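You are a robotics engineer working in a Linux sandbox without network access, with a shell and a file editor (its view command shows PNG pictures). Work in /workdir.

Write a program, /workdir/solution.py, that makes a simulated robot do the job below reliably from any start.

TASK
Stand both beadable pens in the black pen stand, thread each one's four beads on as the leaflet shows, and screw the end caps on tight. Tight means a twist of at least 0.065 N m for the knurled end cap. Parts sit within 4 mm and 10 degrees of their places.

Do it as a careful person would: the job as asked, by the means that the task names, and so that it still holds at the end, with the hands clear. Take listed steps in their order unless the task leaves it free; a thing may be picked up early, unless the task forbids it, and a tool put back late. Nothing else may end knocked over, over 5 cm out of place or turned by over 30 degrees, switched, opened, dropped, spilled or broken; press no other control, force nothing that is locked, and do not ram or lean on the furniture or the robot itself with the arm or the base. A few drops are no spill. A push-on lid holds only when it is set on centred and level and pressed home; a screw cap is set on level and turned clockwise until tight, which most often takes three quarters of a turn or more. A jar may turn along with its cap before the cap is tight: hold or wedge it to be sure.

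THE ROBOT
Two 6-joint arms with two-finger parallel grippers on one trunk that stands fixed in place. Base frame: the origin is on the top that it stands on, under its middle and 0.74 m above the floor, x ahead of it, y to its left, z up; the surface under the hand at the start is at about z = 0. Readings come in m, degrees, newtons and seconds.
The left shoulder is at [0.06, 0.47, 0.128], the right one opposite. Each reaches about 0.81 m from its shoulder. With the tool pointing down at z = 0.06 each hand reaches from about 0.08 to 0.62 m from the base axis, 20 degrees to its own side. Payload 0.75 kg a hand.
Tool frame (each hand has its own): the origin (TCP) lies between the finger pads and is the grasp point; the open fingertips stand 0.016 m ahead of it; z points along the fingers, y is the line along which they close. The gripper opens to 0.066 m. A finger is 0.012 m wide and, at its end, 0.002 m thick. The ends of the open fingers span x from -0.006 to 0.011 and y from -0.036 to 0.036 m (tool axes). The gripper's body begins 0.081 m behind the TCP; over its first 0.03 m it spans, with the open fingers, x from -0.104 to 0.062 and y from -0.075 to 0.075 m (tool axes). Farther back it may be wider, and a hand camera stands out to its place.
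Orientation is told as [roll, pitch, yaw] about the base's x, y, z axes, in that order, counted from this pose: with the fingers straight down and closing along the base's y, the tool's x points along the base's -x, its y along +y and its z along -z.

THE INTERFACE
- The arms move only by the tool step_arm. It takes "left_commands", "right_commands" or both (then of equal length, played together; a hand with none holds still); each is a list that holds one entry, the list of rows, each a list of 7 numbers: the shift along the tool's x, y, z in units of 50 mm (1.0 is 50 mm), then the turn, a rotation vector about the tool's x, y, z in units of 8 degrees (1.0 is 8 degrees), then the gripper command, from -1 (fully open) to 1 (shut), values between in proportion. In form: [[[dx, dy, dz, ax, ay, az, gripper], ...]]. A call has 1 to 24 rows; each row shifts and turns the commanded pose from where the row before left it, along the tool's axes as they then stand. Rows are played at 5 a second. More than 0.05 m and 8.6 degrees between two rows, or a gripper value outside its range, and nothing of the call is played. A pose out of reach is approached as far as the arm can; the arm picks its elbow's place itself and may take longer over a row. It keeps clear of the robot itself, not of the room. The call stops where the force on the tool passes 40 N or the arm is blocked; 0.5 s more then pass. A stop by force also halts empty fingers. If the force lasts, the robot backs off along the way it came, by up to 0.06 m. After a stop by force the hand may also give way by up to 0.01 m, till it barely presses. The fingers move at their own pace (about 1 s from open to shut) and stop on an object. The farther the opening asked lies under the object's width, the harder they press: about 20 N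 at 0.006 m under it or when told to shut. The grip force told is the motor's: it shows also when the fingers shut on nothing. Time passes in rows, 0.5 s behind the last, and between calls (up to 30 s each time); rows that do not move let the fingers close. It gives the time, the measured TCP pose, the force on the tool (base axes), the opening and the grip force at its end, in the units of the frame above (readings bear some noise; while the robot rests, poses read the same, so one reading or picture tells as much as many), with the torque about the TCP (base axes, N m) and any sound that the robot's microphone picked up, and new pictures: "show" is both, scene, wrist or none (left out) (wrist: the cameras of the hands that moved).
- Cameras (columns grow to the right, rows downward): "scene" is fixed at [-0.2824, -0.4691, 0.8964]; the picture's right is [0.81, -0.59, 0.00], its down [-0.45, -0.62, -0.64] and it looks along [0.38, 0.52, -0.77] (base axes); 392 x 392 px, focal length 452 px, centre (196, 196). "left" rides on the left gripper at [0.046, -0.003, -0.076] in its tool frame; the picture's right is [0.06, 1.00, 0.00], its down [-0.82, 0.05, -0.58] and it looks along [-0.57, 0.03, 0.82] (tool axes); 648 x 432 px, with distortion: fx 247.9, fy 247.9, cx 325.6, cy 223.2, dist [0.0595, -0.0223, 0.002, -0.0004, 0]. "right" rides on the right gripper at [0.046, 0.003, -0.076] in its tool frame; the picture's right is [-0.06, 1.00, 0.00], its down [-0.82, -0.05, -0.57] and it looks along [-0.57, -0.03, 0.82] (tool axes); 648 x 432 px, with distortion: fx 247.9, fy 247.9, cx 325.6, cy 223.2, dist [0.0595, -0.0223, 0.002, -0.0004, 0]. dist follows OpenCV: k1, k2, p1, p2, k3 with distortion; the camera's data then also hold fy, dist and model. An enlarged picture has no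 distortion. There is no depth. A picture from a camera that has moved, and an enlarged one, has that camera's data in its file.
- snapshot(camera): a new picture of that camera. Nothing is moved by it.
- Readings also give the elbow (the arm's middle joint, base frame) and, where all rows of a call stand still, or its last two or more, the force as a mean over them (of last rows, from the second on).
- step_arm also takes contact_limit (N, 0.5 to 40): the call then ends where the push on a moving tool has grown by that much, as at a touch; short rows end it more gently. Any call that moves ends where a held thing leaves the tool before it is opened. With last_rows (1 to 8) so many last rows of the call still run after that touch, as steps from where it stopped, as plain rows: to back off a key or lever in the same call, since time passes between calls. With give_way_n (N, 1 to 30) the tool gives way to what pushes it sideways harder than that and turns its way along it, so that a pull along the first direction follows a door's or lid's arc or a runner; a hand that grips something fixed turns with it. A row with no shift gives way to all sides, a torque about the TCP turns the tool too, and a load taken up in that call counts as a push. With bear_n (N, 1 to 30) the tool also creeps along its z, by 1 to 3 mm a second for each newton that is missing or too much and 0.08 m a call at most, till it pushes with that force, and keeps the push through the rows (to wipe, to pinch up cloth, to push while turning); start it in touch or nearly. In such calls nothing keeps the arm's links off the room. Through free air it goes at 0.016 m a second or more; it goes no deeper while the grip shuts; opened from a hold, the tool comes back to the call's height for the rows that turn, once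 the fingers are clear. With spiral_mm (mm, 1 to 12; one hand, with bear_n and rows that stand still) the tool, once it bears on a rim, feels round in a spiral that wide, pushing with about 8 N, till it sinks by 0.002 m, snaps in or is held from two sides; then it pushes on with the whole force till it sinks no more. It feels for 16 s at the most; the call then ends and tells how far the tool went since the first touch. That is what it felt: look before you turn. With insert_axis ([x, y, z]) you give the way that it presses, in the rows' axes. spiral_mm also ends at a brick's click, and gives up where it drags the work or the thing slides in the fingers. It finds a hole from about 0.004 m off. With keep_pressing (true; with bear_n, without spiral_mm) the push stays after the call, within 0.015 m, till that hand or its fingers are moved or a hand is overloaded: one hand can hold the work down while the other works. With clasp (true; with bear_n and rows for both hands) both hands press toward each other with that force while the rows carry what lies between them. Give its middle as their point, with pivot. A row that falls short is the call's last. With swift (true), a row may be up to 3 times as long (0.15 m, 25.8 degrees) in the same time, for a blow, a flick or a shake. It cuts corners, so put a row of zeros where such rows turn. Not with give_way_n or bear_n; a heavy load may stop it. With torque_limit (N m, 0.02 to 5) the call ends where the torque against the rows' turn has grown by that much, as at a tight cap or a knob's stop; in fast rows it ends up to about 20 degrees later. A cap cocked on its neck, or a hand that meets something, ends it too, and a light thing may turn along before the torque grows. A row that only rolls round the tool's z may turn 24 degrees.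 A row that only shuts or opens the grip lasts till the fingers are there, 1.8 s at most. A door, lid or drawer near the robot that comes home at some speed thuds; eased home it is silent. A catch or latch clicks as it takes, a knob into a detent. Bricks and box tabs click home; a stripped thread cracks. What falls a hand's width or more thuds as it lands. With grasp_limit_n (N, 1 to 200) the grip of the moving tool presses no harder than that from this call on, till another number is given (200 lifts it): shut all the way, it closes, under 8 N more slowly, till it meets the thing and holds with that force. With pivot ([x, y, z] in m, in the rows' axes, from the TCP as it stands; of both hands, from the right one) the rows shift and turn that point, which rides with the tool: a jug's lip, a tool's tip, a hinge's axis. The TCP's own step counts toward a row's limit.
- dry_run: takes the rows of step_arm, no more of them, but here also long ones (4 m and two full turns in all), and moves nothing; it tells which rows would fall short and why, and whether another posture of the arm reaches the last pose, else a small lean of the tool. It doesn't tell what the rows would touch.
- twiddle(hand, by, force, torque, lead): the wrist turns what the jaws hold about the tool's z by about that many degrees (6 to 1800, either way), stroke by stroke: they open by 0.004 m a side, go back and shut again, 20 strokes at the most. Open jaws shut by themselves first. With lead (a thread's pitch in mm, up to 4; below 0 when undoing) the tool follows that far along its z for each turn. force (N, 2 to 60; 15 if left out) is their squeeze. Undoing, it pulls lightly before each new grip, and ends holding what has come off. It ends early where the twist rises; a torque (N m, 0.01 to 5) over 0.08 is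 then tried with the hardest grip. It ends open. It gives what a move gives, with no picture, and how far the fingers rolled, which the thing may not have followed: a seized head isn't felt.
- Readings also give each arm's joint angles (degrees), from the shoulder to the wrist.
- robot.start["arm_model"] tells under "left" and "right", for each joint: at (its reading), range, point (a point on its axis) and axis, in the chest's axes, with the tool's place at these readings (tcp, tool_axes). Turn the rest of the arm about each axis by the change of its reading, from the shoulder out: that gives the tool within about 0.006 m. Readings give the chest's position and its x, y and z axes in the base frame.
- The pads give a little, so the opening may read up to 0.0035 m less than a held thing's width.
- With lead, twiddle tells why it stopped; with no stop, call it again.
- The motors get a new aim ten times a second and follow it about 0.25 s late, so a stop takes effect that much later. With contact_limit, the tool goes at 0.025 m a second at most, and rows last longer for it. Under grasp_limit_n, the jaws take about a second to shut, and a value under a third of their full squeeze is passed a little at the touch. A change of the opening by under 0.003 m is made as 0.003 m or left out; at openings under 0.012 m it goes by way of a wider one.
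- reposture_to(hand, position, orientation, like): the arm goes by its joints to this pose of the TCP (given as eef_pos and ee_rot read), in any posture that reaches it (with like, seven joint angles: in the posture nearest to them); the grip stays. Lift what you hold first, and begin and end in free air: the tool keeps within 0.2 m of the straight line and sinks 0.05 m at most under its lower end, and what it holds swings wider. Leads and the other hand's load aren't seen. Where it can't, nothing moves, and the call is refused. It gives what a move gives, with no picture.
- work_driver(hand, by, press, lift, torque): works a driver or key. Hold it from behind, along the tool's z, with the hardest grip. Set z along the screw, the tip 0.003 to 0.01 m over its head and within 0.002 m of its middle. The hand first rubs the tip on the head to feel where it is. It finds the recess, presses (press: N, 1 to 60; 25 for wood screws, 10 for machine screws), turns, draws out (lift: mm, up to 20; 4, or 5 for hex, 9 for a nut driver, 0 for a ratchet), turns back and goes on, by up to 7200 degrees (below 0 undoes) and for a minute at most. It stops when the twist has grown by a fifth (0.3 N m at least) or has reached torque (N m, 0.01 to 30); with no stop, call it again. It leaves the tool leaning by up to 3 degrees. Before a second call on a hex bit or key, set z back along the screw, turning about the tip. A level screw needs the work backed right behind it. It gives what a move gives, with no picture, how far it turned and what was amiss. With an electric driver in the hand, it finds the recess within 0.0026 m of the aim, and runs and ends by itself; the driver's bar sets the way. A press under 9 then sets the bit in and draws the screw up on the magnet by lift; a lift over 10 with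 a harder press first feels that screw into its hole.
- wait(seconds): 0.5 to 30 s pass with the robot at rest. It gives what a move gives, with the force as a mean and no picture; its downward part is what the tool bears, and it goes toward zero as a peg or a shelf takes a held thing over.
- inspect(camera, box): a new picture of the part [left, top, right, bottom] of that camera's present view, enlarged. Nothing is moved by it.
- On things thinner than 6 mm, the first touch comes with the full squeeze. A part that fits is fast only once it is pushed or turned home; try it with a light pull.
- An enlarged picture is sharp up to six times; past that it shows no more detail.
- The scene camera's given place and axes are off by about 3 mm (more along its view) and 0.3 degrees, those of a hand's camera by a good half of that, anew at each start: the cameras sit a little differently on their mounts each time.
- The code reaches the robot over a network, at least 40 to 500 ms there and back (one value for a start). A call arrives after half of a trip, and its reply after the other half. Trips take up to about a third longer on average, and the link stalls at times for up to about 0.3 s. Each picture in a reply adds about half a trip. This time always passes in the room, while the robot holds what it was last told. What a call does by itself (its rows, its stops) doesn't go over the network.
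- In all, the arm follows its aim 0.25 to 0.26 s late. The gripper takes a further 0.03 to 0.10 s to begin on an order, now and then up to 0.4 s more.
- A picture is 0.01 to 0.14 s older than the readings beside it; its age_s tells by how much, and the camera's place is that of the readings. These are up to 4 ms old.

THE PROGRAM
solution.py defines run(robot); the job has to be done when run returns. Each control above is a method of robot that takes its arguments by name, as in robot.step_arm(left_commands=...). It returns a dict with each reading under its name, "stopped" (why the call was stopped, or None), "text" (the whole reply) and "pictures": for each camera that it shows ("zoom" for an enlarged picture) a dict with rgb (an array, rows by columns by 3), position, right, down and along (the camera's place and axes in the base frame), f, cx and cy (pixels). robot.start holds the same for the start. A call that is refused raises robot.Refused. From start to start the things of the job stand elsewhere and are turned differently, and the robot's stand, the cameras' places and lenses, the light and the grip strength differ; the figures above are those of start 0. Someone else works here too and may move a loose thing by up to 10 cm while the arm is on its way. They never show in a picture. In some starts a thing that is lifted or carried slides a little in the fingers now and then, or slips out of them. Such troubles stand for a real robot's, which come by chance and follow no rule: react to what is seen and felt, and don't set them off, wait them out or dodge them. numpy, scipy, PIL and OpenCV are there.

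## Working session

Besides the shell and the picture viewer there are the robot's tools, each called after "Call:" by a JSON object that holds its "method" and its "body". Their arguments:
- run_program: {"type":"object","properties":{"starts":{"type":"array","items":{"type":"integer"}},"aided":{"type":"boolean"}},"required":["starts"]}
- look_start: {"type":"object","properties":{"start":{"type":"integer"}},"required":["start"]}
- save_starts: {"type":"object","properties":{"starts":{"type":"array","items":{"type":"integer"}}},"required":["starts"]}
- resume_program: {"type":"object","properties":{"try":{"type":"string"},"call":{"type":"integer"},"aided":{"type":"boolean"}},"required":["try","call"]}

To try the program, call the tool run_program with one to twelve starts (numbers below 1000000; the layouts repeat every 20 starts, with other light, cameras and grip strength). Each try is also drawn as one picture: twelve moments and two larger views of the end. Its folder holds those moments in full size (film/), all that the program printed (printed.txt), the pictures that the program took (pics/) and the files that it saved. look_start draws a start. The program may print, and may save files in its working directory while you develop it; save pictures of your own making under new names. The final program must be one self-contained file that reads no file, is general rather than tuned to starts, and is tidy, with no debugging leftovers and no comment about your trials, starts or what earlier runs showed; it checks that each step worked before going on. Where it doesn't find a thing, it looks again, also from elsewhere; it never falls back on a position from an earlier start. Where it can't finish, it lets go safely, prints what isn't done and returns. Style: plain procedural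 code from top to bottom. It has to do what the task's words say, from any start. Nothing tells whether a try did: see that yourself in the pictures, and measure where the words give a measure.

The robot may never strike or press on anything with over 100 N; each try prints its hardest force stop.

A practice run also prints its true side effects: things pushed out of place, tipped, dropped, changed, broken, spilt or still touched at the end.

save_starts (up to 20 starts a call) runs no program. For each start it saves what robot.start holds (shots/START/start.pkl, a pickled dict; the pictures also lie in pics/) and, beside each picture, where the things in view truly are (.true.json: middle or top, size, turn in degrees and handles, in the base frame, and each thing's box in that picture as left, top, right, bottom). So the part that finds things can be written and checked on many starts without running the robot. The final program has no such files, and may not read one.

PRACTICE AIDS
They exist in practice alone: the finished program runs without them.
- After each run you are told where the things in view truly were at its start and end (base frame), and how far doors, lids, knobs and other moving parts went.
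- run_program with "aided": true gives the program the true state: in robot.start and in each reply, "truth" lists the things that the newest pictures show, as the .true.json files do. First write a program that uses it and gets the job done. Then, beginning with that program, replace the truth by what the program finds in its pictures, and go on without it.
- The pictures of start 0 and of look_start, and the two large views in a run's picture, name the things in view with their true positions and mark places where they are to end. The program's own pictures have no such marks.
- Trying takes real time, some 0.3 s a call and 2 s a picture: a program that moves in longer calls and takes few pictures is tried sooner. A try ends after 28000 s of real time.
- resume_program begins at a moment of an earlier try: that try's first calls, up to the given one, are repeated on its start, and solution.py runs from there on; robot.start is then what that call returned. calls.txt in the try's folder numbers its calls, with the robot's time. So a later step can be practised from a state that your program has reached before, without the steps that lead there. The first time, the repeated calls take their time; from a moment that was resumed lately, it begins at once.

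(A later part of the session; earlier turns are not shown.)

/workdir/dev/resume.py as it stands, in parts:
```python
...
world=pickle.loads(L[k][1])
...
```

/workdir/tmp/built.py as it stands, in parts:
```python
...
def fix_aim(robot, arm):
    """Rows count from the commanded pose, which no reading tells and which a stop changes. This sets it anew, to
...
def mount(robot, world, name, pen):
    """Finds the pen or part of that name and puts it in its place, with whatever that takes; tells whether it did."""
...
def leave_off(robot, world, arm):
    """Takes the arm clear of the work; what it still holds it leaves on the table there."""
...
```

```bash
cd /workdir/dev; cat src/60_handle.py; cat src/80_run.py
```

```text
# Taking things and setting them down. The fingers always close level and, where they can, across the thing's axis.
# A held thing's lean is the tool's pitch at which its axis would stand upright.

HOLDS = {"round": (3, 0, 10), "faceted": (3, 0, 11), "spacer": (3, 0, 14), "cap": (3, 0, 11), "pen": (3, 0, 8)}
WIDTHS = {"round": (0.012, 0.0183), "faceted": (0.011, 0.0185), "spacer": (0.004, 0.0154), "cap": (0.01, 0.015),
          "pen": (0.008, 0.0125)}
TOPPLING = {"round": 22, "faceted": 28, "spacer": 40, "cap": 36}  # let go at a greater tilt, a part falls onto its side
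SQUEEZE = 15
PITCHES = np.arange(-50, 41, 10)
YAWS = np.arange(0, 360, 15)


def middle_of(thing, pose):
    return spread(pose, Z * BARREL * (thing["form"] == "pen"))


def right_way_up(thing, in_hand):
    """Beads go on either way up, so their axis is taken to point toward the wrist."""
    flip = thing["form"] not in ("cap", "pen") and in_hand[1][:, 2] @ [-0.2, 0, 1] > 0
    return in_hand[0], in_hand[1] @ DOWN if flip else in_hand[1]


def lean_and_skew(in_hand):
    axis = in_hand[1][:, 2]
    return deg(np.arctan2(axis[0], -axis[2])), deg(np.arcsin(min(abs(axis[1]), 1)))


def tilt_cost(thing, tilt):
    """How much work is left with a thing that is set down at this tilt."""
    if thing["form"] == "pen":
        return abs(tilt - 90) / 5
    off_end = tilt if thing["form"] == "cap" else min(tilt, 180 - tilt)
    return off_end / 20 if off_end < TOPPLING[thing["form"]] else 3 + abs(tilt - 90) / 30


def approach(thing, pose):
    """The poses by which the tool comes to a thing; to a standing pen it comes from above its rod."""
    back = shifted(pose, pose[1][:, 2] * -0.035)
    stands = thing["form"] == "pen" and thing["pose"] is not None and thing["pose"][1][2, 2] > 0.9
    return [shifted(back, Z * 0.065)] * bool(stands) + [back, shifted(pose, pose[1][:, 2] * -0.012), pose]


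def setbacks(thing, arm, R):
    """How often this arm, turned about like this, has failed with the thing."""
    return sum(name == arm["name"] and norm(turn_of(R @ other.T)) < rad(22) for name, other in thing["failures"])


def fitting_in(world, arm, thing, pose, boxes):
    """How awkward it is to open and shut the fingers round a thing, with the pose and the opening that it takes.
    A finger that catches one of a board's pins would drag the board along."""
    best = np.inf, pose, None
    for extra, opening in ((0, 0.032), (0.6, 0.025)):
        widths = opening, 0.022, WIDTHS[thing["form"]][1]
        balls = np.unique(np.vstack([hand_balls(width) for width in widths]), axis=0)
        for higher in (0, 1.5, 3.5):
            at = shifted(pose, Z * higher * MM)
            room = gaps(moved_balls(at, balls), stacked(pins(world))).min()
            cost = extra + higher / 4 + 4 * max(1 - room / 0.005, 0) ** 2
            if cost < best[0]:
                cost += trouble(arm, [shifted(at, Z * 0.04), *approach(thing, at)], balls, boxes)
                best = min(best, (cost, at, opening), key=lambda option: option[0])
    return best


def choose_grasp(world, thing, pen):
    """The easiest way to take a thing and get on with it: how awkward it is, and the arm, its pose and the opening."""
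    form, axis, options = thing["form"], thing["pose"][1][:, 2], []
    for arm in world["arms"]:
        for yaw in YAWS + deg(np.arctan2(axis[1], axis[0])):
            for pitch in PITCHES:
                pose = holding(np.multiply(HOLDS[form], MM), middle_of(thing, thing["pose"]), tool_turn(yaw, pitch))
                in_hand = right_way_up(thing, compose(inverse(pose), thing["pose"]))
                lean, skew = lean_and_skew(in_hand)
                if form == "pen" and (skew > 18 or 12 < lean < 38 or abs(lean) > 120):
                    continue
                left = np.cos(rad(skew)) * np.cos(rad(lean - np.clip(lean, -45, 40)))
                detour = 4 + (0 if form == "pen" else tilt_cost(thing, deg(np.arccos(left))))
                cost = strain(arm, joints_for(arm, pose)) + (pitch / 45) ** 2 + min(skew, 30) / 20 + 0.2 * arm["parked"]
                cost += setbacks(thing, arm, pose[1]) + 4 * (18 < skew < 72 and form != "round")
                options.append((cost + (0 if can_mount(thing, in_hand) else detour), cost, detour, arm, pose, in_hand))
    best, boxes, onward = (np.inf, None), obstacles(world, thing), {}
    for least, cost, detour, arm, pose, in_hand in sorted(options, key=lambda option: option[0]):
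        if least >= best[0]:
            break
        key = arm["name"], *np.round(in_hand[1][:, 0 if form == "pen" else 2:].ravel() * 20)
        if key not in onward:
            onward[key] = choose_mounting(world, arm, thing, in_hand, pen)[0]
        cost += min(onward[key], detour)
        if cost < best[0]:
            awkward, pose, opening = fitting_in(world, arm, thing, pose, boxes)
            best = min(best, (cost + awkward, (arm, pose, opening)), key=lambda option: option[0])
    return best


def sight_thing(robot, arm, thing, pose):
    """The exact pose of a pen or part near an expected one, from where the hand is; None if it isn't there."""
    if thing["form"] != "pen":
        return sight_part(look(robot, arm, pose[0], 0.02), thing, pose)
    held = thing is arm["load"]
    view = look(robot, arm, pen_points(pose, PEN_POINT, 0.05 if held else ROD_TIP), 0.016)
    for slid in (0, -0.01, 0.01) if held else (0,):
        found, share = sight_pen([view], thing, shifted(pose, pose[1][:, 2] * slid), 12 if held else 0)
        if share > 0.5:
            return found
    return None


def holds(arm):
    narrowest, widest = WIDTHS[arm["load"]["form"]] if arm["load"] else (0, 0)
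    return narrowest < arm["width"] < widest


def sight_load(robot, arm):
    """Sets how the load lies in the fingers; tells whether it was seen there. One picture tells little about depth
    and about small turns of a part, so these count by half."""
    load, tool = arm["load"], tool_pose(arm)
    found = sight_thing(robot, arm, load, compose(tool, load["in_hand"])) if holds(arm) else None
    if found:
        point, R = right_way_up(load, compose(inverse(tool), found))
        ray, before = unit(middle_of(load, (point, R)) - arm["camera"][0]), load["in_hand"][1][:, 2]
        if load["form"] != "pen" and angle_between(R[:, 2], before) < 10:
            R = turn_between(R[:, 2], unit(R[:, 2] + before)) @ R
        load["in_hand"] = point - 0.5 * ray * ((point - load["in_hand"][0]) @ ray), R
        note("load", load["name"], load["in_hand"], arm["width"])
    return found is not None


def from_pins(world, point):
    """The gap between a bead at a point and the nearest pin."""
    return gaps(np.r_[point, 9 * MM][None], stacked(pins(world))).min()


def lifts_alone(robot, world, arm, thing):
    """Lifts the gripped thing a little, and tells whether the board stayed down. If it didn't, as when one of its
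    pins is caught, the hand goes down again."""
    point = thing["pose"][0]
    if not thing["snags"] and from_pins(world, point) > 6 * MM:
        return True
    start, before = tool_pose(arm), follow_board(world, look(robot, arm), point)
    slide(robot, arm, shifted(start, Z * 0.016))
    after = follow_board({"boards": dict(world["boards"])}, look(robot, arm), point)
    note("lift", before, after)
    if (not thing["snags"]) if before is None else (after is not None and after[2] < before[2] + 6 * MM):
        return True
    thing["snags"].append(point)
    slide(robot, arm, start)
    return False


def pick(robot, world, thing, arm, pose, opening, comes_off=lifts_alone):
    """Takes a thing with the tool at a pose, and lifts it; tells whether it did."""
    fix_aim(robot, arm)
    set_opening(robot, arm, opening)
    found = not travel(robot, world, arm, approach(thing, pose)[0]) and sight_thing(robot, arm, thing, thing["pose"])
    if not found:
        return False
    shift = middle_of(thing, found) - middle_of(thing, thing["pose"])
    shift[2] = np.clip(shift[2], -0.5 * MM, 3 * MM)
    *_, near, pose = approach(thing, shifted(pose, shift))
    thing["pose"], hold = found, np.multiply(HOLDS[thing["form"]], MM)
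    stopped = move_through(robot, arm, approach(thing, pose)[1:-1])
    if not stopped:
        trim(robot, arm, hold, spread(near, hold), 2 * MM, 3 * MM)
        error = trim(robot, arm, hold, spread(pose, hold), 1.2 * MM, 1.2 * MM)
        stopped = norm(error) > 3.5 * MM
    if not stopped:
        set_opening(robot, arm, 0.0, grasp_limit_n=SQUEEZE)
    note("closed", thing["name"], stopped, arm["width"], compose(inverse(tool_pose(arm)), found))
    (point, R), (narrowest, widest) = compose(inverse(tool_pose(arm)), found), WIDTHS[thing["form"]]
    if stopped or not narrowest < arm["width"] < widest or not comes_off(robot, world, arm, thing):
        withdraw(robot, arm, thing, opening)
        return False
    if lean_and_skew((point, R))[1] < 30 and thing["form"] != "round":
        R = turn_between(R[:, 2], unit(R[:, 2] * [1, 0, 1])) @ R
    point = point - Y * middle_of(thing, (point, R))[1]
    thing.update(in_hand=right_way_up(thing, (point, R)), pose=None, sunk=False)
    arm["load"] = thing
    rise(robot, arm, pose[0][2] + (0.06 if thing["form"] == "pen" else 0.04))
    sight_load(robot, arm)
    return True


def rise(robot, arm, height):
    """Lifts the tool straight up to a height."""
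    pose = tool_pose(arm)
    return slide(robot, arm, shifted(pose, Z * max(height - pose[0][2], 0)))


def move_through(robot, arm, poses):
    for pose in poses:
        stopped = slide(robot, arm, pose)
        if stopped:
            return stopped
    return None


def withdraw(robot, arm, thing, opening):
    """Opens the fingers and draws them back the way they came."""
    arm["load"] = None
    set_opening(robot, arm, opening)
    move_through(robot, arm, approach(thing, tool_pose(arm))[-3::-1])


def free_spots(world, arm, pen):
    """Level, free places that this arm and the one by the pen both reach, with how poor each is, best first."""
    spots = table_grid(workplace(world), (0.32, 0.68), 0.02, 0).reshape(-1, 3)
    spots[:, 2] = floor_under(world, spots)
    size = 70 if arm["load"]["form"] == "pen" else 18
    level = np.all([floor_under(world, spots + step) == spots[:, 2] for step in ring(size, 0, 12)], 0)
    level &= spots[:, 2] < 0.02
    boxes, balls = obstacles(world), np.c_[spots + Z * 0.01, 0 * spots[:, 0]]
    room = gaps(balls, boxes)[:, 1 + len(world["boards"]):].min(1) - size * MM
    costs = np.where(level & (room > 0.005), 1.5 * np.maximum(1 - room / 0.04, 0) + 0.4 * (spots[:, 2] == 0), np.inf)
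    costs += 20 * np.maximum(0.1 - gaps(balls, stacked(fixtures(world))).min(1), 0)
    costs += 2 * norm(spots - tool_pose(arm)[0])
    for hand in (arm, nearer_arm(world, seat_of(world, pen)[0])):
        costs += (np.maximum(np.abs(norm((spots - hand["base"][0])[:, :2]) - 0.39) - 0.11, 0) / 0.06) ** 2
    chosen = []
    for k in np.argsort(costs):
        if len(chosen) < 8 and costs[k] < np.inf and all(norm(spots[k] - spot) > 0.05 for _, spot in chosen):
            tried = sum(norm(spots[k] - other) < 0.04 for other in arm["load"]["places"])
            chosen.append((costs[k] + 2 * tried, spots[k]))
    return chosen


def placing_on(world, arm, spot, pen):
    """The best way to put the load on a spot: how awkward it is, the tool's pose and the opening."""
    thing, options = arm["load"], []
    in_hand, outward = thing["in_hand"], unit((spot - nearer_arm(world, seat_of(world, pen)[0])["base"][0]) * [1, 1, 0])
    pitches = [*PITCHES, np.clip(lean_and_skew(in_hand)[0], -50, 40)]
    for R in (tool_turn(yaw, pitch) for yaw in YAWS for pitch in pitches):
        turned = R @ in_hand[1]
        cost = tilt_cost(thing, angle_between(turned[:, 2], Z)) + 2 * abs(turned[:, 2] @ outward) + 0.5 * (1 + R[2, 2])
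        target = (spot + Z * (lowest(thing, turned) + 0.8 * MM)) - (middle_of(thing, (0, turned)) * [1, 1, 0])
        options.append((cost, holding(in_hand[0], target, R)))
    best, boxes = (np.inf, None, None), obstacles(world)
    for cost, pose in sorted(options, key=lambda option: option[0]):
        if cost < best[0] and cost + strain(arm, joints_for(arm, pose)) < best[0]:
            awkward, pose, opening = fitting_in(world, arm, thing, pose, boxes)
            best = min(best, (cost + awkward, pose, opening), key=lambda option: option[0])
    return best


def set_down(robot, world, arm, pen):
    """Puts the load on a free spot, where and as it is easiest to take next time; tells whether it did."""
    thing, options = arm["load"], []
    for poor, spot in free_spots(world, arm, pen):
        awkward, pose, opening = placing_on(world, arm, spot, pen)
        if pose:
            onward = choose_grasp(world, {**thing, "pose": compose(pose, thing["in_hand"])}, pen)[0]
            options.append((poor + awkward + min(onward, 20), pose, opening))
    for _, pose, opening in sorted(options, key=lambda option: option[0])[:3]:
        note("set down", thing["name"], (_, (pose, opening)))
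        if holds(arm) and not travel(robot, world, arm, shifted(pose, Z * 0.03)) and holds(arm):
            hold = thing["in_hand"][0]
            slide(robot, arm, shifted(pose, Z * 0.01))
            trim(robot, arm, hold, spread(pose, hold), 3 * MM, 1.2 * MM)
            thing["pose"] = compose(tool_pose(arm), thing["in_hand"])
            thing["places"].append(thing["pose"][0])
            withdraw(robot, arm, thing, opening)
            return True
    return False


# The job, in the leaflet's order

PENS = [("pink", 0.04), ("teal", -0.04)]
STEPS = [("pink", "pink"), ("teal", "teal"), ("blue", "teal"), ("purple", "pink"), ("yellow", "teal"), ("gold", "pink"),
         ("silver", "teal"), ("white", "pink"), ("green", "teal"), ("red", "pink"),
         ("cap", "teal"), ("twist", "teal"), ("cap", "pink"), ("twist", "pink")]
ATTEMPTS = 12


def mount(robot, world, name, pen):
    """Finds the pen or part of that name and puts it in its place, with whatever that takes; tells whether it did."""
    near, history = seat_of(world, pen)[0], {"failures": [], "places": [], "snags": []}
    for _ in range(ATTEMPTS):
        thing = locate_pen(robot, world, pen, near) if name == pen["name"] else locate(robot, world, name, near)
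        if not thing or thing.get("seated"):
            return bool(thing)
        near = thing["pose"][0]
        thing.update(history, sure=False)
        arm = take(robot, world, thing, pen)
        if not arm:
            if len(thing["snags"]) > 6:
                return False
            survey(robot, world, near * [1, 1, 0], -0.35 * X)
            continue
        for _ in range(4):
            R = choose_mounting(world, arm, thing, thing["in_hand"], pen)[1] if holds(arm) else None
            note("mount", name, arm["name"], R, holds(arm))
            if R is None or (insert_pen if thing is pen else thread_part)(robot, world, arm, pen, R):
                break
            thing["failures"].append((arm["name"], R))
        if holds(arm) and not set_down(robot, world, arm, pen) and holds(arm):
            return False
        near = (tool_pose(arm) if arm["load"] else thing["pose"] or seat_of(world, pen))[0]
        if arm["load"]:
            note("lost", name, near)
            forget(world, thing)
            arm["load"] = None
            set_opening(robot, arm, 0.03)
            take_readings(arm, robot.wait(seconds=1))
            if thing is pen:
                rise(robot, arm, 0.19)
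            if thing is not pen and norm((near - pen["pose"][0])[:2]) < 0.06 and on_pen(robot, world, arm, thing, pen):
                pen["stack"].append(thing)
                return True
    return False


def note_pens(world, views):
    """Notes a pen in each board's block; the one that shows the more pink is the pink one."""
    def pinkness(hole):
        colours = [colour_within(view, spread(hole, np.vstack([ring(4, 10, 8), ring(4, 26, 8)]))) for view in views]
        return colours.count("pink") - colours.count("teal")

    for (name, hole), pose in zip(PENS, sorted(holes(world), key=pinkness, reverse=True)):
        world["pens"].append({"name": name, "form": "pen", "pose": pose, "hole": hole, "stack": [], "sunk": True,
                              "seated": False, "sure": True})


def do_job(robot, world, undone):
    """Goes through the steps and strikes off each that is done; gives why it could not go on, or None."""
    for arm in world["arms"]:
        fix_aim(robot, arm)
        drive(robot, arm, [raised(arm, arm["q"], 0.32)])
    views = calibrate(robot, world)
    if not views:
        return "The boards or the leaflet were not found."
    note_pens(world, views)
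    if not (find_stand(world, views, workplace(world), (0.2, 0.2)) or refind_stand(robot, world, world["arms"][1])):
        return "The pen stand was not found."
    for board in list(world["boards"].values())[::-1]:
        survey(robot, world, board[0], -0.35 * X)
    pens = {pen["name"]: pen for pen in world["pens"]}
    for name, colour in STEPS:
        note("step", name, colour)
        if tighten(robot, world, pens[colour]) if name == "twist" else mount(robot, world, name, pens[colour]):
            undone.remove((name, colour))
        elif name != "twist":
            return "A part could not be found, taken or put in its place."
    return None


def wording(name, colour):
    if name == colour:
        return f"standing the {colour} pen in the stand"
    if name == "twist":
        return f"tightening the cap of the {colour} pen"
    return f"putting the {name if name == 'cap' else name + ' bead'} on the {colour} pen"


def leave_off(robot, world, arm):
    """Takes the arm clear of the work; what it still holds it leaves on the table there."""
    park(robot, world, arm)
    if arm["parked"] and holds(arm):
        point, R = compose(tool_pose(arm), arm["load"]["in_hand"])
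        slide(robot, arm, shifted(tool_pose(arm), Z * (lowest(arm["load"], R) + 3 * MM - point[2])))
        withdraw(robot, arm, arm["load"], 0.032)


def run(robot):
    world = {"arms": [new_arm(robot, name) for name in ("left", "right")], "boards": {}, "stand": None, "leaflet": None,
             "pens": [], "parts": [], "sightings": []}
    undone = list(STEPS)
    note("world", world)
    try:
        reason = do_job(robot, world, undone)
    except robot.Refused as refusal:
        reason = f"The robot refused a call: {refusal}"
    for arm in world["arms"]:
        leave_off(robot, world, arm)
    if reason:
        print(reason)
    for step in undone:
        print("Not done:", wording(*step))
    if not undone:
        print("Both pens are beaded and their caps are tight.")
```

```bash
cd /workdir/dev; cat src/10_core.py src/30_plan.py
```

```text
import cv2
import numpy as np
from scipy.spatial.transform import Rotation

rad, deg = np.radians, np.degrees
X, Y, Z = np.eye(3)
MM = 0.001

# Geometry. A pose is a pair (position, rotation matrix).

DOWN = np.diag([-1.0, 1.0, -1.0])


def norm(v):
    return np.sqrt(np.square(v).sum(-1))


def unit(v):
    return v / (norm(v)[..., None] + 1e-12)


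def turn(vector):
    return cv2.Rodrigues(np.asarray(vector, float))[0]


def turn_of(R):
    return Rotation.from_matrix(R).as_rotvec()


def turn_between(a, b):
    """The least turn that takes direction a to direction b."""
    pivot = np.cross(a, b)
    angle = np.arctan2(norm(pivot), a @ b)
    return turn(unit(pivot if norm(pivot) > 1e-6 else np.cross(a, np.eye(3)[np.abs(a).argmin()])) * angle)


def angle_between(a, b):
    return deg(np.arccos(np.clip(a @ b, -1, 1)))


def compose(a, b):
    return a[0] + a[1] @ b[0], a[1] @ b[1]


def inverse(pose):
    return -pose[1].T @ pose[0], pose[1].T


def shifted(pose, shift):
    return pose[0] + shift, pose[1]


def changed(pose, change):
    return pose[0] + change[:3], turn(change[3:]) @ pose[1]


def change_between(a, b):
    return np.r_[b[0] - a[0], turn_of(b[1] @ a[1].T)]


def spread(pose, points):
    return pose[0] + points @ pose[1].T


def level_pose(x, y, z, yaw):
    return np.array([x, y, z]), turn(Z * yaw)


def tool_turn(yaw, pitch):
    """The tool's rotation; with both angles at 0 degrees the fingers point down."""
    return turn(Z * rad(yaw)) @ turn(Y * rad(pitch)) @ DOWN


# Arms. Joint angles are the read ones: waist, shoulder, elbow, forearm roll, wrist pitch, wrist roll.

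JOINTS = [0, 1, 3, 4, 5, 6]
FLANGE = np.array([[0.0, 0, 1], [0, 1, 0], [-1, 0, 0]])
CRANK = np.arctan(0.2)
SAG = rad([0, 2.15, 2.15, 5.8, 2.7, 0])  # per metre of the hand's lever about the joint
FRICTION = rad([0.25, 0.1, 0.1, 0.04, 0.02, 0.3])
FULL_OPENING = 66 * MM


def new_arm(robot, name):
    """An arm as it is drawn; the calibration later moves its base and sets its offsets."""
    model = robot.start["arm_model"][name]
    points = np.array(model["point"])
    side = -np.sign(model["axis"][0][2])
    signs = np.array([-side, 1, 1, -side, 1, -side])
    drawn = {"base": (points[1] + robot.start["chest position"], np.eye(3)), "offset": np.zeros(6),
             "lengths": norm(np.diff([*points[1::2], model["tcp"]], axis=0))}
    arm = {**drawn, "drawn": drawn, "name": name, "side": side, "lead": np.zeros((2, 6)), "grip": -1.0, "load": None,
           "parked": False, "errors": np.zeros(15), "greys": [],
           "limits": np.sort(rad(model["range"])[JOINTS] * signs[:, None])}
    take_readings(arm, robot.start)
    drawn["camera"] = compose(inverse(pose_at(drawn, arm["q"])), camera_of(robot.start["pictures"][name]))
    arm.update(camera=drawn["camera"], mount=drawn["camera"], aim=arm["q"])
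    return arm


def links(arm, q):
    """The tool's pose, and for each joint a point on its axis and that axis."""
    (shoulder, base), (upper, lower, hand), q = arm["base"], arm["lengths"], q + arm["offset"]
    waist = base @ turn(Z * q[0])
    elbow = shoulder + waist @ turn(Y * (q[1] + CRANK)) @ Z * upper
    fore = waist @ turn(Y * (q[1] + q[2] - np.pi / 2))
    wrist = elbow + fore[:, 0] * lower
    rolled = fore @ turn(X * q[3])
    R = rolled @ turn(Y * q[4]) @ turn(X * q[5]) @ FLANGE
    axes = np.array([base[:, 2], waist[:, 1], waist[:, 1], fore[:, 0], rolled[:, 1], R[:, 2]])
    pivots = np.array([shoulder, shoulder, elbow, wrist, wrist, wrist])
    return (wrist + R[:, 2] * hand, R), pivots, axes


def pose_at(arm, q):
    return links(arm, q)[0]


def tool_pose(arm):
    return pose_at(arm, arm["q"])


def joints_for(arm, pose):
    """Joint angles for a pose of the tool; out of reach the elbow comes out straight."""
    p, R = compose(inverse(arm["base"]), pose)
    a, b, hand = arm["lengths"]
    reach = p - R[:, 2] * hand
    d = norm(reach)
    inner = np.arccos(np.clip([(a * a + d * d - b * b) / (2 * a * d), (a * a + b * b - d * d) / (2 * a * b)], -1, 1))
    waist = np.arctan2(reach[1], reach[0])
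    shoulder = np.arctan2(norm(reach[:2]), reach[2]) - inner[0] - CRANK
    elbow = np.pi - inner[1] + CRANK
    M = (turn(Z * waist) @ turn(Y * (shoulder + elbow - np.pi / 2))).T @ R @ FLANGE.T
    wrist = np.arctan2(M[1, 0], -M[2, 0]), np.arccos(np.clip(M[0, 0], -1, 1)), np.arctan2(M[0, 1], M[0, 2])
    return np.array([waist, shoulder, elbow, *wrist]) - arm["offset"]


def take_readings(arm, reply):
    name = arm["name"]
    R = Rotation.from_euler("xyz", reply[name + "_ee_rot"], degrees=True).as_matrix() @ DOWN
    arm["q"] = joints_for(arm["drawn"], (np.array(reply[name + "_eef_pos"]), R))
    arm["width"], arm["reply"] = reply[name + "_grip_width"], reply


def fix_aim(robot, arm):
    """Rows count from the commanded pose, which no reading tells and which a stop changes. This sets it anew, to
    what keeps the arm where it is."""
    name, aim = arm["name"], aim_for(arm, arm["q"], 0)
    p, R = pose_at(arm["drawn"], aim)
    angles = Rotation.from_matrix(R @ DOWN).as_euler("xyz", degrees=True)
    try:
        reply = robot.reposture_to(hand=name, position=p.tolist(), orientation=angles.tolist(),
                                   like=arm["reply"][name + "_joint angles"])
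    except robot.Refused:
        note("refused", name)
        return
    take_readings(arm, reply)
    arm["aim"] = aim


def play(robot, arm, aims, **options):
    """Sends the aims as rows; gives why they were stopped, or None."""
    poses = [pose_at(arm["drawn"], q) for q in [arm["aim"], *aims]]
    moves = [compose(inverse(a), b) for a, b in zip(poses, poses[1:])]
    rows = [[*map(float, p / 0.05), *map(float, deg(turn_of(R)) / 8), arm["grip"]] for p, R in moves]
    arm["aim"] = aims[-1]
    for first in range(0, len(rows), 24):
        reply = robot.step_arm(**{arm["name"] + "_commands": [rows[first:first + 24]]}, **options)
        take_readings(arm, reply)
        if reply["stopped"] or "out of reach" in reply["text"]:
            arm["aim"] = arm["q"]
            fix_aim(robot, arm)
            return reply["stopped"] or "out of reach"
    return None


def steps_between(arm, a, b, stride):
    """Even steps from joint angles a to b, each short enough for one row."""
    count = 1
    while True:
        path = np.linspace(a, b, count + 1)
        poses = [pose_at(arm, q) for q in path]
        changes = np.array([change_between(u, v) for u, v in zip(poses, poses[1:])])
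        excess = max(norm(changes[:, :3]).max() / stride, norm(changes[:, 3:]).max() / rad(8))
        if excess <= 1:
            return list(path[1:])
        count = max(count + 1, int(count * excess))


def aim_for(arm, q, way):
    """The aim that brings the joints, each turning its way, to rest at q. It leads by gravity's and friction's toll."""
    (_, R), pivots, axes = links(arm, q)
    sag = SAG * np.cross(axes, pivots[5] + 0.1 * R[:, 2] - pivots)[:, 2]
    return q + sag + arm["lead"][0] + way * (FRICTION + 0.55 * np.abs(sag) + arm["lead"][1])


def drive(robot, arm, stations, stride=0.035):
    """Moves through joint angles and learns from what the joints fell short; gives why it was stopped, or None."""
    aims = [arm["aim"]]
    for before, q in zip([arm["q"], *stations], stations):
        way = np.sign(q - before) * (np.abs(q - before) > rad(0.05))
        aims += steps_between(arm, aims[-1], aim_for(arm, q, way), stride)
    stopped = play(robot, arm, aims[1:])
    if not stopped and push_on(arm) < 4:
        short = np.clip(q - arm["q"], -rad(0.5), rad(0.5)) * np.abs(way)
        arm["lead"] = np.clip(arm["lead"] + 0.14 * np.array([short, short * way]), -rad(0.6), rad(0.6))
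    return stopped


def push_on(arm):
    """The upward force on the tool."""
    return arm["reply"][arm["name"] + "_force"][2]


def line_between(arm, start, goal):
    change = change_between(start, goal)
    count = int(norm(change[:3]) / 0.025) + 1
    return [joints_for(arm, changed(start, change * (k + 1) / count)) for k in range(count)]


def slide(robot, arm, goal, stride=0.02):
    """Moves the tool to a pose along a straight line."""
    return drive(robot, arm, line_between(arm, tool_pose(arm), goal), stride)


def trim(robot, arm, point, target, within, within_height, tries=10):
    """Brings a point of the tool onto a target near by. Each joint that turns adds its own error, so only the wrist
    turns and, for the height, the shoulder or the elbow. Gives what is left when it is there or held up."""
    for attempt in range(tries + 1):
        (p, R), pivots, axes = links(arm, arm["q"])
        error = target - (p + R @ point)
        level = bool(abs(error[2]) < within_height)
        note("trim", error, push_on(arm))
        if attempt == tries or (level and norm(error[:2]) < within) or (attempt and push_on(arm) > 5.5):
            return error
        sweeps, options = np.cross(axes, p + R @ point - pivots), []
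        for used in [[1, 3, 4], [2, 3, 4]] + [[3, 4]] * level:
            turns = np.zeros(6)
            turns[used] = np.linalg.lstsq(sweeps[used].T, error, rcond=None)[0]
            options.append((norm(turns @ axes) + 5 * norm((turns @ sweeps - error)[:2]) + 0.01 * len(used), turns))
        turns = min(options, key=lambda option: option[0])[1]
        if drive(robot, arm, [arm["q"] + turns / max(1, np.abs(turns).max() / rad(4))], 0.008):
            return target - spread(tool_pose(arm), point)


def set_opening(robot, arm, opening, **options):
    arm["grip"] = float(1 - 2 * opening / FULL_OPENING)
    return play(robot, arm, [arm["aim"]], **options)


# Keeping clear. The arm is a set of balls, and all else a set of rounded boxes.

HAND_BODY = np.array([[x, y, -100, 29] for x in (-8, 6) for y in range(-57, 58, 19)] +
                     [[50, 0, -83, 22], [-42, 0, -120, 29], [-80, 0, -127, 40], [0, 0, -145, 48],
                      [0, 0, -195, 50]]) * MM
PART_BALLS = np.array([[0, 0, 0, 9]]) * MM
PEN_BALLS = np.array([[0, 0, z, 9.5 if z == 0 else 6] for z in range(-36, 97, 6)]) * MM
PINS = [(-60, -52), (-60, 0), (-60, 52), (-10, -26), (-10, 26)]
LEAFLET_LEAN = rad(20)
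TABLE = level_pose(0, 0, 0, 0)


def hand_balls(opening):
    back = np.array([1, 3, 6, 10, 16, 24, 34, 46, 61, 78]) * MM
    r = np.minimum(1.5 * MM + 0.22 * back, 20 * MM) / 2
    across = (-2 * MM - 0.28 * back + r, 3 * MM - 0.02 * back, 8 * MM + 0.26 * back - r)
    fingers = [np.c_[x, side * (opening / 2 + 0.05 * back + r), 16 * MM - back, r + 0.04 * back]
               for x in across for side in (-1, 1)]
    return np.vstack([*fingers, HAND_BODY])


def moved_balls(pose, balls):
    return np.c_[spread(pose, balls[:, :3]), balls[:, 3]]


def laden_balls(arm):
    balls, load = hand_balls(arm["width"]), arm["load"]
    if not load:
        return balls
    return np.vstack([balls, moved_balls(load["in_hand"], PEN_BALLS if load["form"] == "pen" else PART_BALLS)])


def box_on(pose, middle, size, rounding=0.0):
    return spread(pose, np.multiply(middle, MM)), pose[1], np.multiply(size, MM / 2), rounding * MM


def workplace(world):
    return np.mean([board[0] for board in world["boards"].values()], 0)


def floors(world):
    """The boxes that loose things can lie on."""
    boxes = [box_on(TABLE, [0, 0, -500], [4000, 4000, 1000])]
    boxes += [box_on(board, [0, 0, 0], [180, 160, 12]) for board in world["boards"].values()]
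    boxes += [box_on(board, [58, 0, 25], [33, 33, 50]) for board in world["boards"].values()]
    return boxes + ([box_on(world["stand"], [0, 0, 24], [56, 140, 48])] if world["stand"] else [])


def fixtures(world):
    """The scene camera's mast, the arms' feet and the leaflet, or the room that the leaflet may take."""
    boxes = [box_on(TABLE, [0, 0, 10], [0, 0, 40], 58),
             box_on((X * 0.02, turn(Y * rad(-18))), [0, 0, 300], [0, 0, 600], 34)]
    for arm in world["arms"]:
        x, y, _ = arm["drawn"]["base"][0]
        boxes += [box_on(level_pose(x, y, 0, yaw), [0, 0, 6], [194, 76, 12]) for yaw in rad([0, 45, 90, 135])]
        boxes += [box_on(level_pose(x, y, 0, 0), [0, 0, 45], [76, 76, 90], 18)]
    if not world["leaflet"]:
        return boxes + [box_on(TABLE, [480, 0, 140], [500, 800, 280])]
    face = compose(world["leaflet"], (np.zeros(3), turn(Y * LEAFLET_LEAN)))
    return boxes + [box_on(face, [0, 0, 142], [0, 430, 284], 6),
                    box_on(world["leaflet"], [150, 0, 135], [100, 430, 270])]


def boxes_of(thing):
    if thing["pose"] is None:
        return []
    if thing["form"] == "pen":
        return [box_on(thing["pose"], [0, 0, 50], [0, 0, 92], 9.5), box_on(thing["pose"], [0, 0, -17], [0, 0, 34], 6)]
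    return [box_on(thing["pose"], [0, 0, 0], [0, 0, 0], 9)]


def pins(world):
    return [box_on(board, [x, y, 6], [0, 0, 11], 1.8) for board in world["boards"].values() for x, y in PINS]


def obstacles(world, without=None, arms=()):
    """All that the arms must not touch, the walls included, but for one thing; and the given arms as they stand."""
    boxes = floors(world) + fixtures(world) + pins(world)
    boxes += [(ball[:3], np.eye(3), np.zeros(3), ball[3])
              for arm in arms for ball in arm_balls(arm, arm["q"], hand_balls(arm["width"]))]
    boxes += [box_on(TABLE, [0, side * 1080, 0], [4000, 1000, 4000]) for side in (-1, 1)]
    boxes += [box_on(board, [940, 0, 0], [1000, 4000, 4000]) for board in world["boards"].values()]
    boxes += [box for thing in world["pens"] + world["parts"] if thing is not without for box in boxes_of(thing)]
    return stacked(boxes)


def stacked(boxes):
    return [np.array(values) for values in zip(*boxes)]


def gaps(balls, boxes):
    """How far each ball is from each box."""
    middles, turns, halves, roundings = boxes
    beyond = np.abs((balls[:, :3] - middles[:, None]) @ turns) - halves[:, None]
    return (norm(np.maximum(beyond, 0)) + np.minimum(beyond.max(-1), 0) - roundings[:, None] - balls[:, 3]).T


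def floor_under(world, points):
    height = np.zeros(np.shape(points)[:-1])
    for middle, R, half, _ in floors(world):
        height = np.maximum(height, (middle[2] + half[2]) * (np.abs((points - middle) @ R) < half)[..., :2].all(-1))
    return height


def arm_balls(arm, q, balls):
    """The hand's balls at these joint angles, followed by six for the forearm and the elbow."""
    pose, (_, shoulder, elbow, wrist, _, _), _ = links(arm, q)
    limbs = np.vstack([np.linspace(wrist, elbow, 6)[1:], [0.75 * elbow + 0.25 * shoulder]])
    return np.vstack([moved_balls(pose, balls), np.c_[limbs, np.full(6, 0.045)]])


def clearance(arm, q, balls, boxes):
    """The least gap between the arm at these joint angles and the boxes, or between its hand and its upper arm."""
    balls, shoulder = arm_balls(arm, q, balls), arm["base"][0]
    hand, elbow = balls[:-6], balls[-2, :3]
    upper_arm = np.vstack([np.linspace(shoulder, elbow, 5), [shoulder - Z * 0.07]])
    from_itself = (norm(hand[:, :3] - upper_arm[:, None]) - hand[:, 3]).min() - 0.09
    return min(gaps(balls, boxes).min(), from_itself)


def strain(arm, q):
    """0 for an easy posture, growing toward the joints' limits, infinite at them."""
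    low, high = arm["limits"].T.copy()
    low[2:5], high[3] = rad([22, -80, 22]), rad(80)
    low[0], high[0] = np.sort(rad([-55, 130]) * -arm["side"])
    room = deg(np.minimum(q - low, high - q))
    return np.inf if room.min() < 4 else float(np.square(np.maximum(1 - room / 25, 0)).sum())


def trouble(arm, poses, balls, boxes):
    """How awkward it is to go through poses that end near things; infinite where it can't be done. Brushing something
    is the last resort."""
    joints = [joints_for(arm, pose) for pose in poses]
    worst = max(strain(arm, q) for q in joints)
    if worst == np.inf or np.ptp(joints, axis=0).max() > 2:
        return np.inf
    room = np.array([clearance(arm, q, balls, boxes) for q in joints]) / MM
    brushing = 0 if room.min() > 0.7 else 8 - 3 * room.min() if room.min() > -2.5 else np.inf
    return worst + 2 * max(1 - room[:-1].min() / 7, 0) ** 2 + brushing


def holding(point, target, R):
    """The tool's pose that has a point of the tool at the target."""
    return target - R @ point, R


# Getting about

def raised(arm, q, height, least_reach=0.2):
    """The posture with the tool lifted to a height, drawn in or put out as far as the reach asks."""
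    p, R = pose_at(arm, q)
    if p[2] >= height:
        return q
    behind = arm["base"][0] + R[:, 2] * arm["lengths"][2]
    wrist = np.r_[p[:2], height] - behind
    flat = norm(wrist[:2])
    wrist[:2] *= np.clip(flat, least_reach, np.sqrt(max(0.585 ** 2 - wrist[2] ** 2, 0.04))) / flat
    lifted = joints_for(arm, (behind + wrist, R))
    lifted[5] = q[5] + (lifted[5] - q[5] + np.pi) % (2 * np.pi) - np.pi
    return np.clip(lifted, arm["limits"][:, 0] + rad(4), arm["limits"][:, 1] - rad(4))


def way_between(arm, start, end, advance):
    """The lowest plain way from one posture to another, or else one where two trees of random postures meet; or None.
    advance tells how far the arm gets from one posture toward another."""
    for height in (0, 0.05, 0.08, 0.12, 0.17, 0.22, 0.27, 0.33):
        for reach in (0.2, 0.28):
            way = [start, raised(arm, start, height, reach), raised(arm, end, height, reach), end]
            if all(advance(a, b) is b for a, b in zip(way, way[1:])):
                return way
    low, high = np.sort([start, end], 0) + rad([[-20, -35, -25, -25, -25, -60], [20, 5, 25, 25, 25, 60]])
    trees, random = ([[start]], [[end]]), np.random.default_rng(0)
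    for count in range(300):
        target = random.uniform(low, high)
        if strain(arm, target) == np.inf:
            continue
        for tree in trees[::1 if count % 2 else -1]:
            branch = min(tree, key=lambda branch: norm(branch[-1] - target))
            target = advance(branch[-1], target)
            tree.append(branch + [target])
        if trees[0][-1][-1] is trees[1][-1][-1]:
            way, rest = [start], trees[0][-1][1:] + trees[1][-1][-2::-1]
            while rest:
                k = next((k for k in range(len(rest) - 1, 0, -1) if advance(way[-1], rest[k]) is rest[k]), 0)
                way, rest = way + [rest[k]], rest[k + 1:]
            return way
    return None


def travel(robot, world, arm, goal):
    """Takes the tool to a pose by a way that keeps clear; gives why it was stopped, or None."""
    start, end = arm["q"], joints_for(arm, goal)
    boxes = obstacles(world, arms=[other for other in world["arms"] if other is not arm and not other["parked"]])
    balls = laden_balls(arm)
    ends = [(q, clearance(arm, q, balls, boxes)) for q in (start, end)]

    def advance(a, b):
        for q in steps_between(arm, a, b, 0.012):
            wanted = min(0.02, *(gap + 0.06 * np.abs(q - at).max() for at, gap in ends))
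            if clearance(arm, q, balls, boxes) + slack < wanted:
                return a
            a = q
        return b

    for slack in (3 * MM, 8 * MM, 14 * MM):
        way = way_between(arm, start, end, advance)
        note("way", slack, way)
        if way:
            break
    else:
        return "no clear way"
    for before, q in zip(way, way[1:]):
        if np.abs(q - before).max() > 1e-6:
            stopped = drive(robot, arm, [q], 0.025 if arm["load"] else 0.04)
            if stopped:
                return stopped
    return None


def park(robot, world, arm):
    if not arm["parked"]:
        arm["parked"] = not travel(robot, world, arm, (arm["base"][0] + [0.2, 0, 0.18], DOWN))


def employ(robot, world, arm):
    """Gets the other arm out of this one's way."""
    for other in world["arms"]:
        if other is not arm:
            park(robot, world, other)
    arm["parked"] = False
    return arm


def nearer_arm(world, point):
    return min(world["arms"], key=lambda arm: norm(arm["base"][0] - point))


def go_and_face(robot, world, arm, point, distance, dislike):
    """Takes the hand's camera to where it sees a point just over the fingertips, from about that distance.
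    dislike rates each direction from the point to the camera, with its joint angles. Tells whether it got there."""
    if not arm["load"] and arm["grip"] > -1:
        set_opening(robot, arm, FULL_OPENING)
    boxes, balls, options = obstacles(world), laden_balls(arm), []
    for farther in (1, 1.2):
        sighted = arm["camera"][0] + unit(Z - X * (0.22 if arm["load"] else 0.36)) * distance * farther
        for pitch in range(-30, 46, 15):
            for yaw in range(-180, 180, 20):
                pose = holding(sighted, point, tool_turn(yaw, pitch))
                q, way = joints_for(arm, pose), unit(spread(pose, arm["camera"][0]) - point)
                options.append((dislike(way, q) + strain(arm, q) + farther + 0.15 * norm(q - arm["q"]), pose, q, way))
    tries = 0
    for cost, pose, q, way in sorted(options, key=lambda option: option[0]):
        sightline = np.c_[point + np.outer(np.arange(0.03, 0.15, 0.01), way), np.full(12, 7 * MM)]
        if cost < np.inf and tries < 3 and clearance(arm, q, balls, boxes) > 0.015 and gaps(sightline, boxes).min() > 0:
            tries += 1
            if not travel(robot, world, arm, pose):
                return True
    return False
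```

```bash
cd /workdir/dev; cat > exp_stuck.py <<'EOF'
def resumed(robot, world, last):
    for a in world['arms']: fix_aim(robot, a)
    pen = [p for p in world['pens'] if p['name'] == 'teal'][0]
    print('mounted', mount(robot, world, 'yellow', pen))
    for a in world['arms']: leave_off(robot, world, a)
EOF
python3 resume.py 039_start1010 404 exp_stuck.py; cat harness.py | head -80; cat show.py; cat brief.py
```

```text
resume try 039_start1010 call 208 ('step', 'yellow', 'teal') 349.0


# ---- development harness ----
import pickle as _pickle, time as _time, copy as _copy
_LOG = []
_W = {}
def _strip(r):
    r = dict(r)
    if 'pictures' in r: r['pictures'] = {k: {a: b for a, b in c.items() if a != 'rgb'} | {'sum': int(c['rgb'][::7, ::7].sum())} for k, c in r['pictures'].items()}
    return r
class _Logged:
    def __init__(s, robot): s._r = robot; s.start = robot.start; s.Refused = robot.Refused; s.last = robot.start; s.truth = {}; _LOG.append(('start', {}, _strip(robot.start), 0.0))
    def __getattr__(s, name):
        def call(**kw):
            r = getattr(s._r, name)(**kw); s.last = r
            _LOG.append((name, kw, _strip(r), _time.process_time())); return r
        return call
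def _snapshot():
    w = dict(_W['world'], sightings=[])
    return _pickle.dumps(w)
def note(*a):
    if a[0] == 'world': _W['world'] = a[1]; return
    if a[0] in ('step', 'mount', 'lost'): _LOG.append(('state', _snapshot(), None, _time.process_time()))
    _LOG.append(('note', _copy.deepcopy(a), None, _time.process_time()))
_run = run
def run(robot):
    np.set_printoptions(precision=2, suppress=True, linewidth=200)
    cv2.setNumThreads(1)
    try: _run(_Logged(robot))
    finally:
        if _W: _LOG.append(('state', _snapshot(), None, _time.process_time()))
        _pickle.dump(_LOG, open('log.pkl', 'wb'))
"""show.py run [first last] [kinds]: the notes of a run, compactly"""
from logs import *
import sys
from scipy.spatial.transform import Rotation
mm=lambda v: '('+' '.join('%.1f'%x for x in np.asarray(v)*1000)+')'
def ax(R): a=R[:,2]; return 't%.0f/az%.0f'%(np.degrees(np.arccos(np.clip(a[2],-1,1))),np.degrees(np.arctan2(a[1],a[0])))
def tool(R):
    M=R@np.diag([-1.,1,-1]); yaw=np.degrees(np.arctan2(-M[0,1],M[1,1])); p=np.degrees(np.arctan2(-M[2,0],M[2,2])); return 'yaw%.0f p%.0f'%(yaw,p)
def inh(h): a=h[1][:,2]; return mm(h[0])+' lean%.0f skew%.0f'%(np.degrees(np.arctan2(a[0],-a[2])),np.degrees(np.arcsin(np.clip(a[1],-1,1))))
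def fmt(a):
    k=a[0]
    if k=='spot': return 'spot %s %s %.0f'%(mm(a[1][:2]),a[2],a[3])
    if k=='examine': return 'examine %s %s %s'%(a[1],mm(a[2][0]),{n:round(float(s)) for n,s in a[3].items()})
    if k=='board': return 'board %s moved %s turned %s share %.2f score %.2f'%(a[1],mm(a[3][0]-a[2][0]),np.degrees(Rotation.from_matrix(a[3][1]@a[2][1].T).as_rotvec()).round(1),a[4],a[5])
    if k=='lift': return 'lift %s %s'%tuple(None if v is None else mm(v) for v in a[1:])
    if k=='way': return '   way %.0f %s'%(a[1]*1000,a[2] and len(a[2]))
    if k=='examined': return 'examined %s %s %s hole %.2f'%(a[1],mm(a[2][0]),ax(a[2][1]),a[3])
    if k=='sight': return 'sight %s moved %s %s->%s score %.0f share %.2f %s'%(a[1],mm(a[3][0]-a[2][0]),ax(a[2][1]),ax(a[3][1]),a[4],a[5],a[6])
    if k=='pen': return 'pen %s n=%d %s %s share %.2f moved %s'%(a[1],a[2],mm(a[4][0]),ax(a[4][1]),a[5],mm(a[4][0]-a[6][0]) if isinstance(a[6],tuple) else '')
    if k=='found pen': return 'found pen %s guess %s %s -> %s %s roll %.0f share %.2f sunk %s'%(a[1],mm(a[2][0]),ax(a[2][1]),mm(a[3][0]),ax(a[3][1]),np.degrees(np.arctan2(a[3][1][1,0],a[3][1][0,0]))%90,a[4],a[5])
    if k=='stand': return 'stand %.2f %.2f %s'%(a[1],a[2],mm(a[3][0]))
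    if k=='grasp': return 'grasp %s cost %.2f '%(a[1],a[2])+('%s %s %s open %.0f'%(a[3][0],mm(a[3][1][0]),tool(a[3][1][1]),a[3][2]*1000) if a[3] else 'NONE')
    if k=='load': return 'load %s %s w%.1f'%(a[1],inh(a[2]),a[3]*1000)
    if k=='closed': return 'closed %s %s w%.1f %s'%(a[1],a[2],a[3]*1000,inh(a[4]))
    if k=='settle': return 'settle %s -> %s'%(mm(a[1]),a[2] if isinstance(a[2],str) else mm(a[2]))
    if k=='lower': return 'lower %s %s w%.1f F%s'%(mm(a[1]),a[2],a[3]*1000,a[4])
    if k=='mount': return 'mount %s %s %s holds %s'%(a[1],a[2],None if a[3] is None else tool(a[3]),a[4])
    if k=='set down': return 'set down %s cost %.2f '%(a[1],a[2][0])+('%s %s'%(mm(a[2][1][0][0]),tool(a[2][1][0][1])) if a[2][1] else 'NONE')
    if k=='hover stand': return 'hover stand %.2f %s %s'%(a[1],mm(a[2][:3]),np.degrees(a[2][3:]))
    if k=='twiddle': return 'twiddle '+' | '.join(l for l in a[1].split('\n') if 'roll' in l or 'twist' in l)[:300]
    if k=='trim': return '   trim %s F%.1f'%(mm(a[1]),a[2])
    if k=='lost': return 'LOST %s %s'%(a[1],mm(a[2]))
    return ' '.join(str(x) for x in a)
if __name__=='__main__':
    L=load(sys.argv[1]); a=sys.argv[2:]; lo,hi=(int(a[0]),int(a[1])) if len(a)>1 and a[0].isdigit() else (0,10**9)
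    kinds=a[-1].split(',') if a and not a[-1].isdigit() else None
    clock=0;calls=0
    for i,e in enumerate(L):
        if e[2]: clock=e[2].get('clock',clock); calls+=e[0]!='start'
        if not lo<=i<=hi: continue
        if e[0]=='note' and (not kinds or e[1][0] in kinds or (kinds[0]=='-' and e[1][0] not in kinds)) and not (kinds and kinds[0]=='-' and e[1][0] in kinds): print(i,'c%d t%.0f'%(calls,clock),fmt(e[1]))
        elif e[2] and (e[2].get('stopped') or 'out of reach' in e[2].get('text','')): print(i,'t%.0f'%clock,'STOP',e[0],e[2].get('stopped'))
    print('cpu %.0f'%L[-1][3],'pictures',sum(e[0]=='inspect' for e in L))
"""brief.py RUN...: one line per step, letters for the events"""
from logs import *
import sys
for run in sys.argv[1:]:
    L=load(run); out=[]; 
    for i,e in enumerate(L):
        if e[0]=='note':
            n=e[1]; k=n[0]
            if k=='step': out.append(' %s@%d:'%(n[1][:3],i) if n[1]!='twist' else '|')
            elif not out: continue
            elif k=='grasp': out.append('G' if n[3] else 'g')
            elif k=='closed': out.append('x' if n[2] else 'c%d'%(n[3]*1000) if not .0105<n[3]<.0178 else '')
            elif k=='mount': out.append('M' if n[3] is not None else '')
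            elif k=='set down': out.append('S')
            elif k=='lift': out.append('^' if n[1] is not None and n[2] is not None and n[2][2]<n[1][2]+.006 else '?' if n[1] is None else '!')
            elif k=='board' and n[5]!=1: out.append('v')
            elif k=='way' and (n[1]>.004): out.append('w')
            elif k=='grip cap': out.append('t')
        elif e[2] and e[2].get('stopped'): out.append('[%s]'%('slip' if 'left the tool' in e[2]['stopped'] else e[2]['stopped'][-60:]))
    print(run,'cpu %.0f'%L[-1][3],''.join(out))
```

Call:
{"method": "resume_program", "body": {"try": "039_start1010", "call": 208, "aided": true}}

```text
start 1010: the program ran to its end; ended at 1389 s after 658 calls; force stops 0; side effects: none; picture: runs/047_start1010/film.png
truly, at the start (base frame, m): black pen stand middle [0.246, -0.069, 0.024], turned 112.0 degrees; pink beadable pen middle [0.258, 0.135, 0.078], turned -90.0 degrees; purple round bead middle [0.303, -0.279, 0.008], turned 24.0 degrees; white faceted bead middle [0.127, -0.218, 0.013], turned 93.0 degrees; red round bead middle [0.234, 0.094, 0.014], turned 177.0 degrees; teal beadable pen middle [0.258, -0.245, 0.078], turned -90.0 degrees; blue round bead middle [0.173, 0.045, 0.008], turned -6.0 degrees; yellow faceted bead middle [0.193, 0.103, 0.013], turned -158.0 degrees; silver spacer bead middle [0.138, -0.277, 0.01], turned 1.0 degrees; green round bead middle [0.221, -0.187, 0.014], turned 179.0 degrees; knurled end cap middle [0.122, -0.337, 0.007], turned 179.0 degrees; pink t-shirt middle [0.462, -0.511, 0.026], its own corners (two of the hem, then the upper outer ends) [[0.48, -0.518, 0.001], [0.446, -0.46, 0.001], [0.424, -0.424, 0.005], [0.529, -0.584, 0.001]], the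 middle of its top edge [0.461, -0.396, 0.001], 24% lying open; beaded pens leaflet middle [0.443, -0.163, 0.133], turned -90.0 degrees; bead board middle [0.2, -0.245, 0.025], turned -90.0 degrees; folded teal t-shirt middle [0.397, 0.828, 0.031], turned -90.0 degrees; folded purple t-shirt middle [0.404, 0.829, 0.01], turned -91.0 degrees
truly, at the end (base frame, m): black pen stand middle [0.246, -0.069, 0.024], turned 112.0 degrees; pink beadable pen middle [0.231, -0.032, 0.076], turned -158.0 degrees; purple round bead middle [0.231, -0.032, 0.089], turned -99.0 degrees; gold spacer bead middle [0.297, 0.046, 0.004], turned -73.0 degrees; white faceted bead middle [0.12, -0.221, 0.013], turned 95.0 degrees; red round bead middle [0.289, 0.406, 0.008], turned -88.0 degrees; teal beadable pen middle [0.259, -0.106, 0.076], turned -68.0 degrees; yellow faceted bead middle [0.258, -0.105, 0.104], turned 11.0 degrees; silver spacer bead middle [0.132, -0.279, 0.01], turned 3.0 degrees; green round bead middle [0.213, -0.187, 0.014], turned -179.0 degrees; knurled end cap middle [0.375, 0.165, 0.007], turned 136.0 degrees; knurled end cap middle [0.122, -0.337, 0.007], turned 179.0 degrees; pink t-shirt middle [0.462, -0.511, 0.026], its own corners (two of the hem, then the upper outer ends) [[0.48, -0.518, 0.001], [0.446, -0.46, 0.001], [0.423, -0.425, 0.006], [0.529, -0.584, 0.001]], the middle of its top edge [0.46, -0.406, 0.003], 23% lying open; bead board middle [0.193, -0.246, 0.025], turned -88.0 degrees; beaded pens leaflet middle [0.525, -0.19, 0.133], turned -98.0 degrees
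mounted False
```

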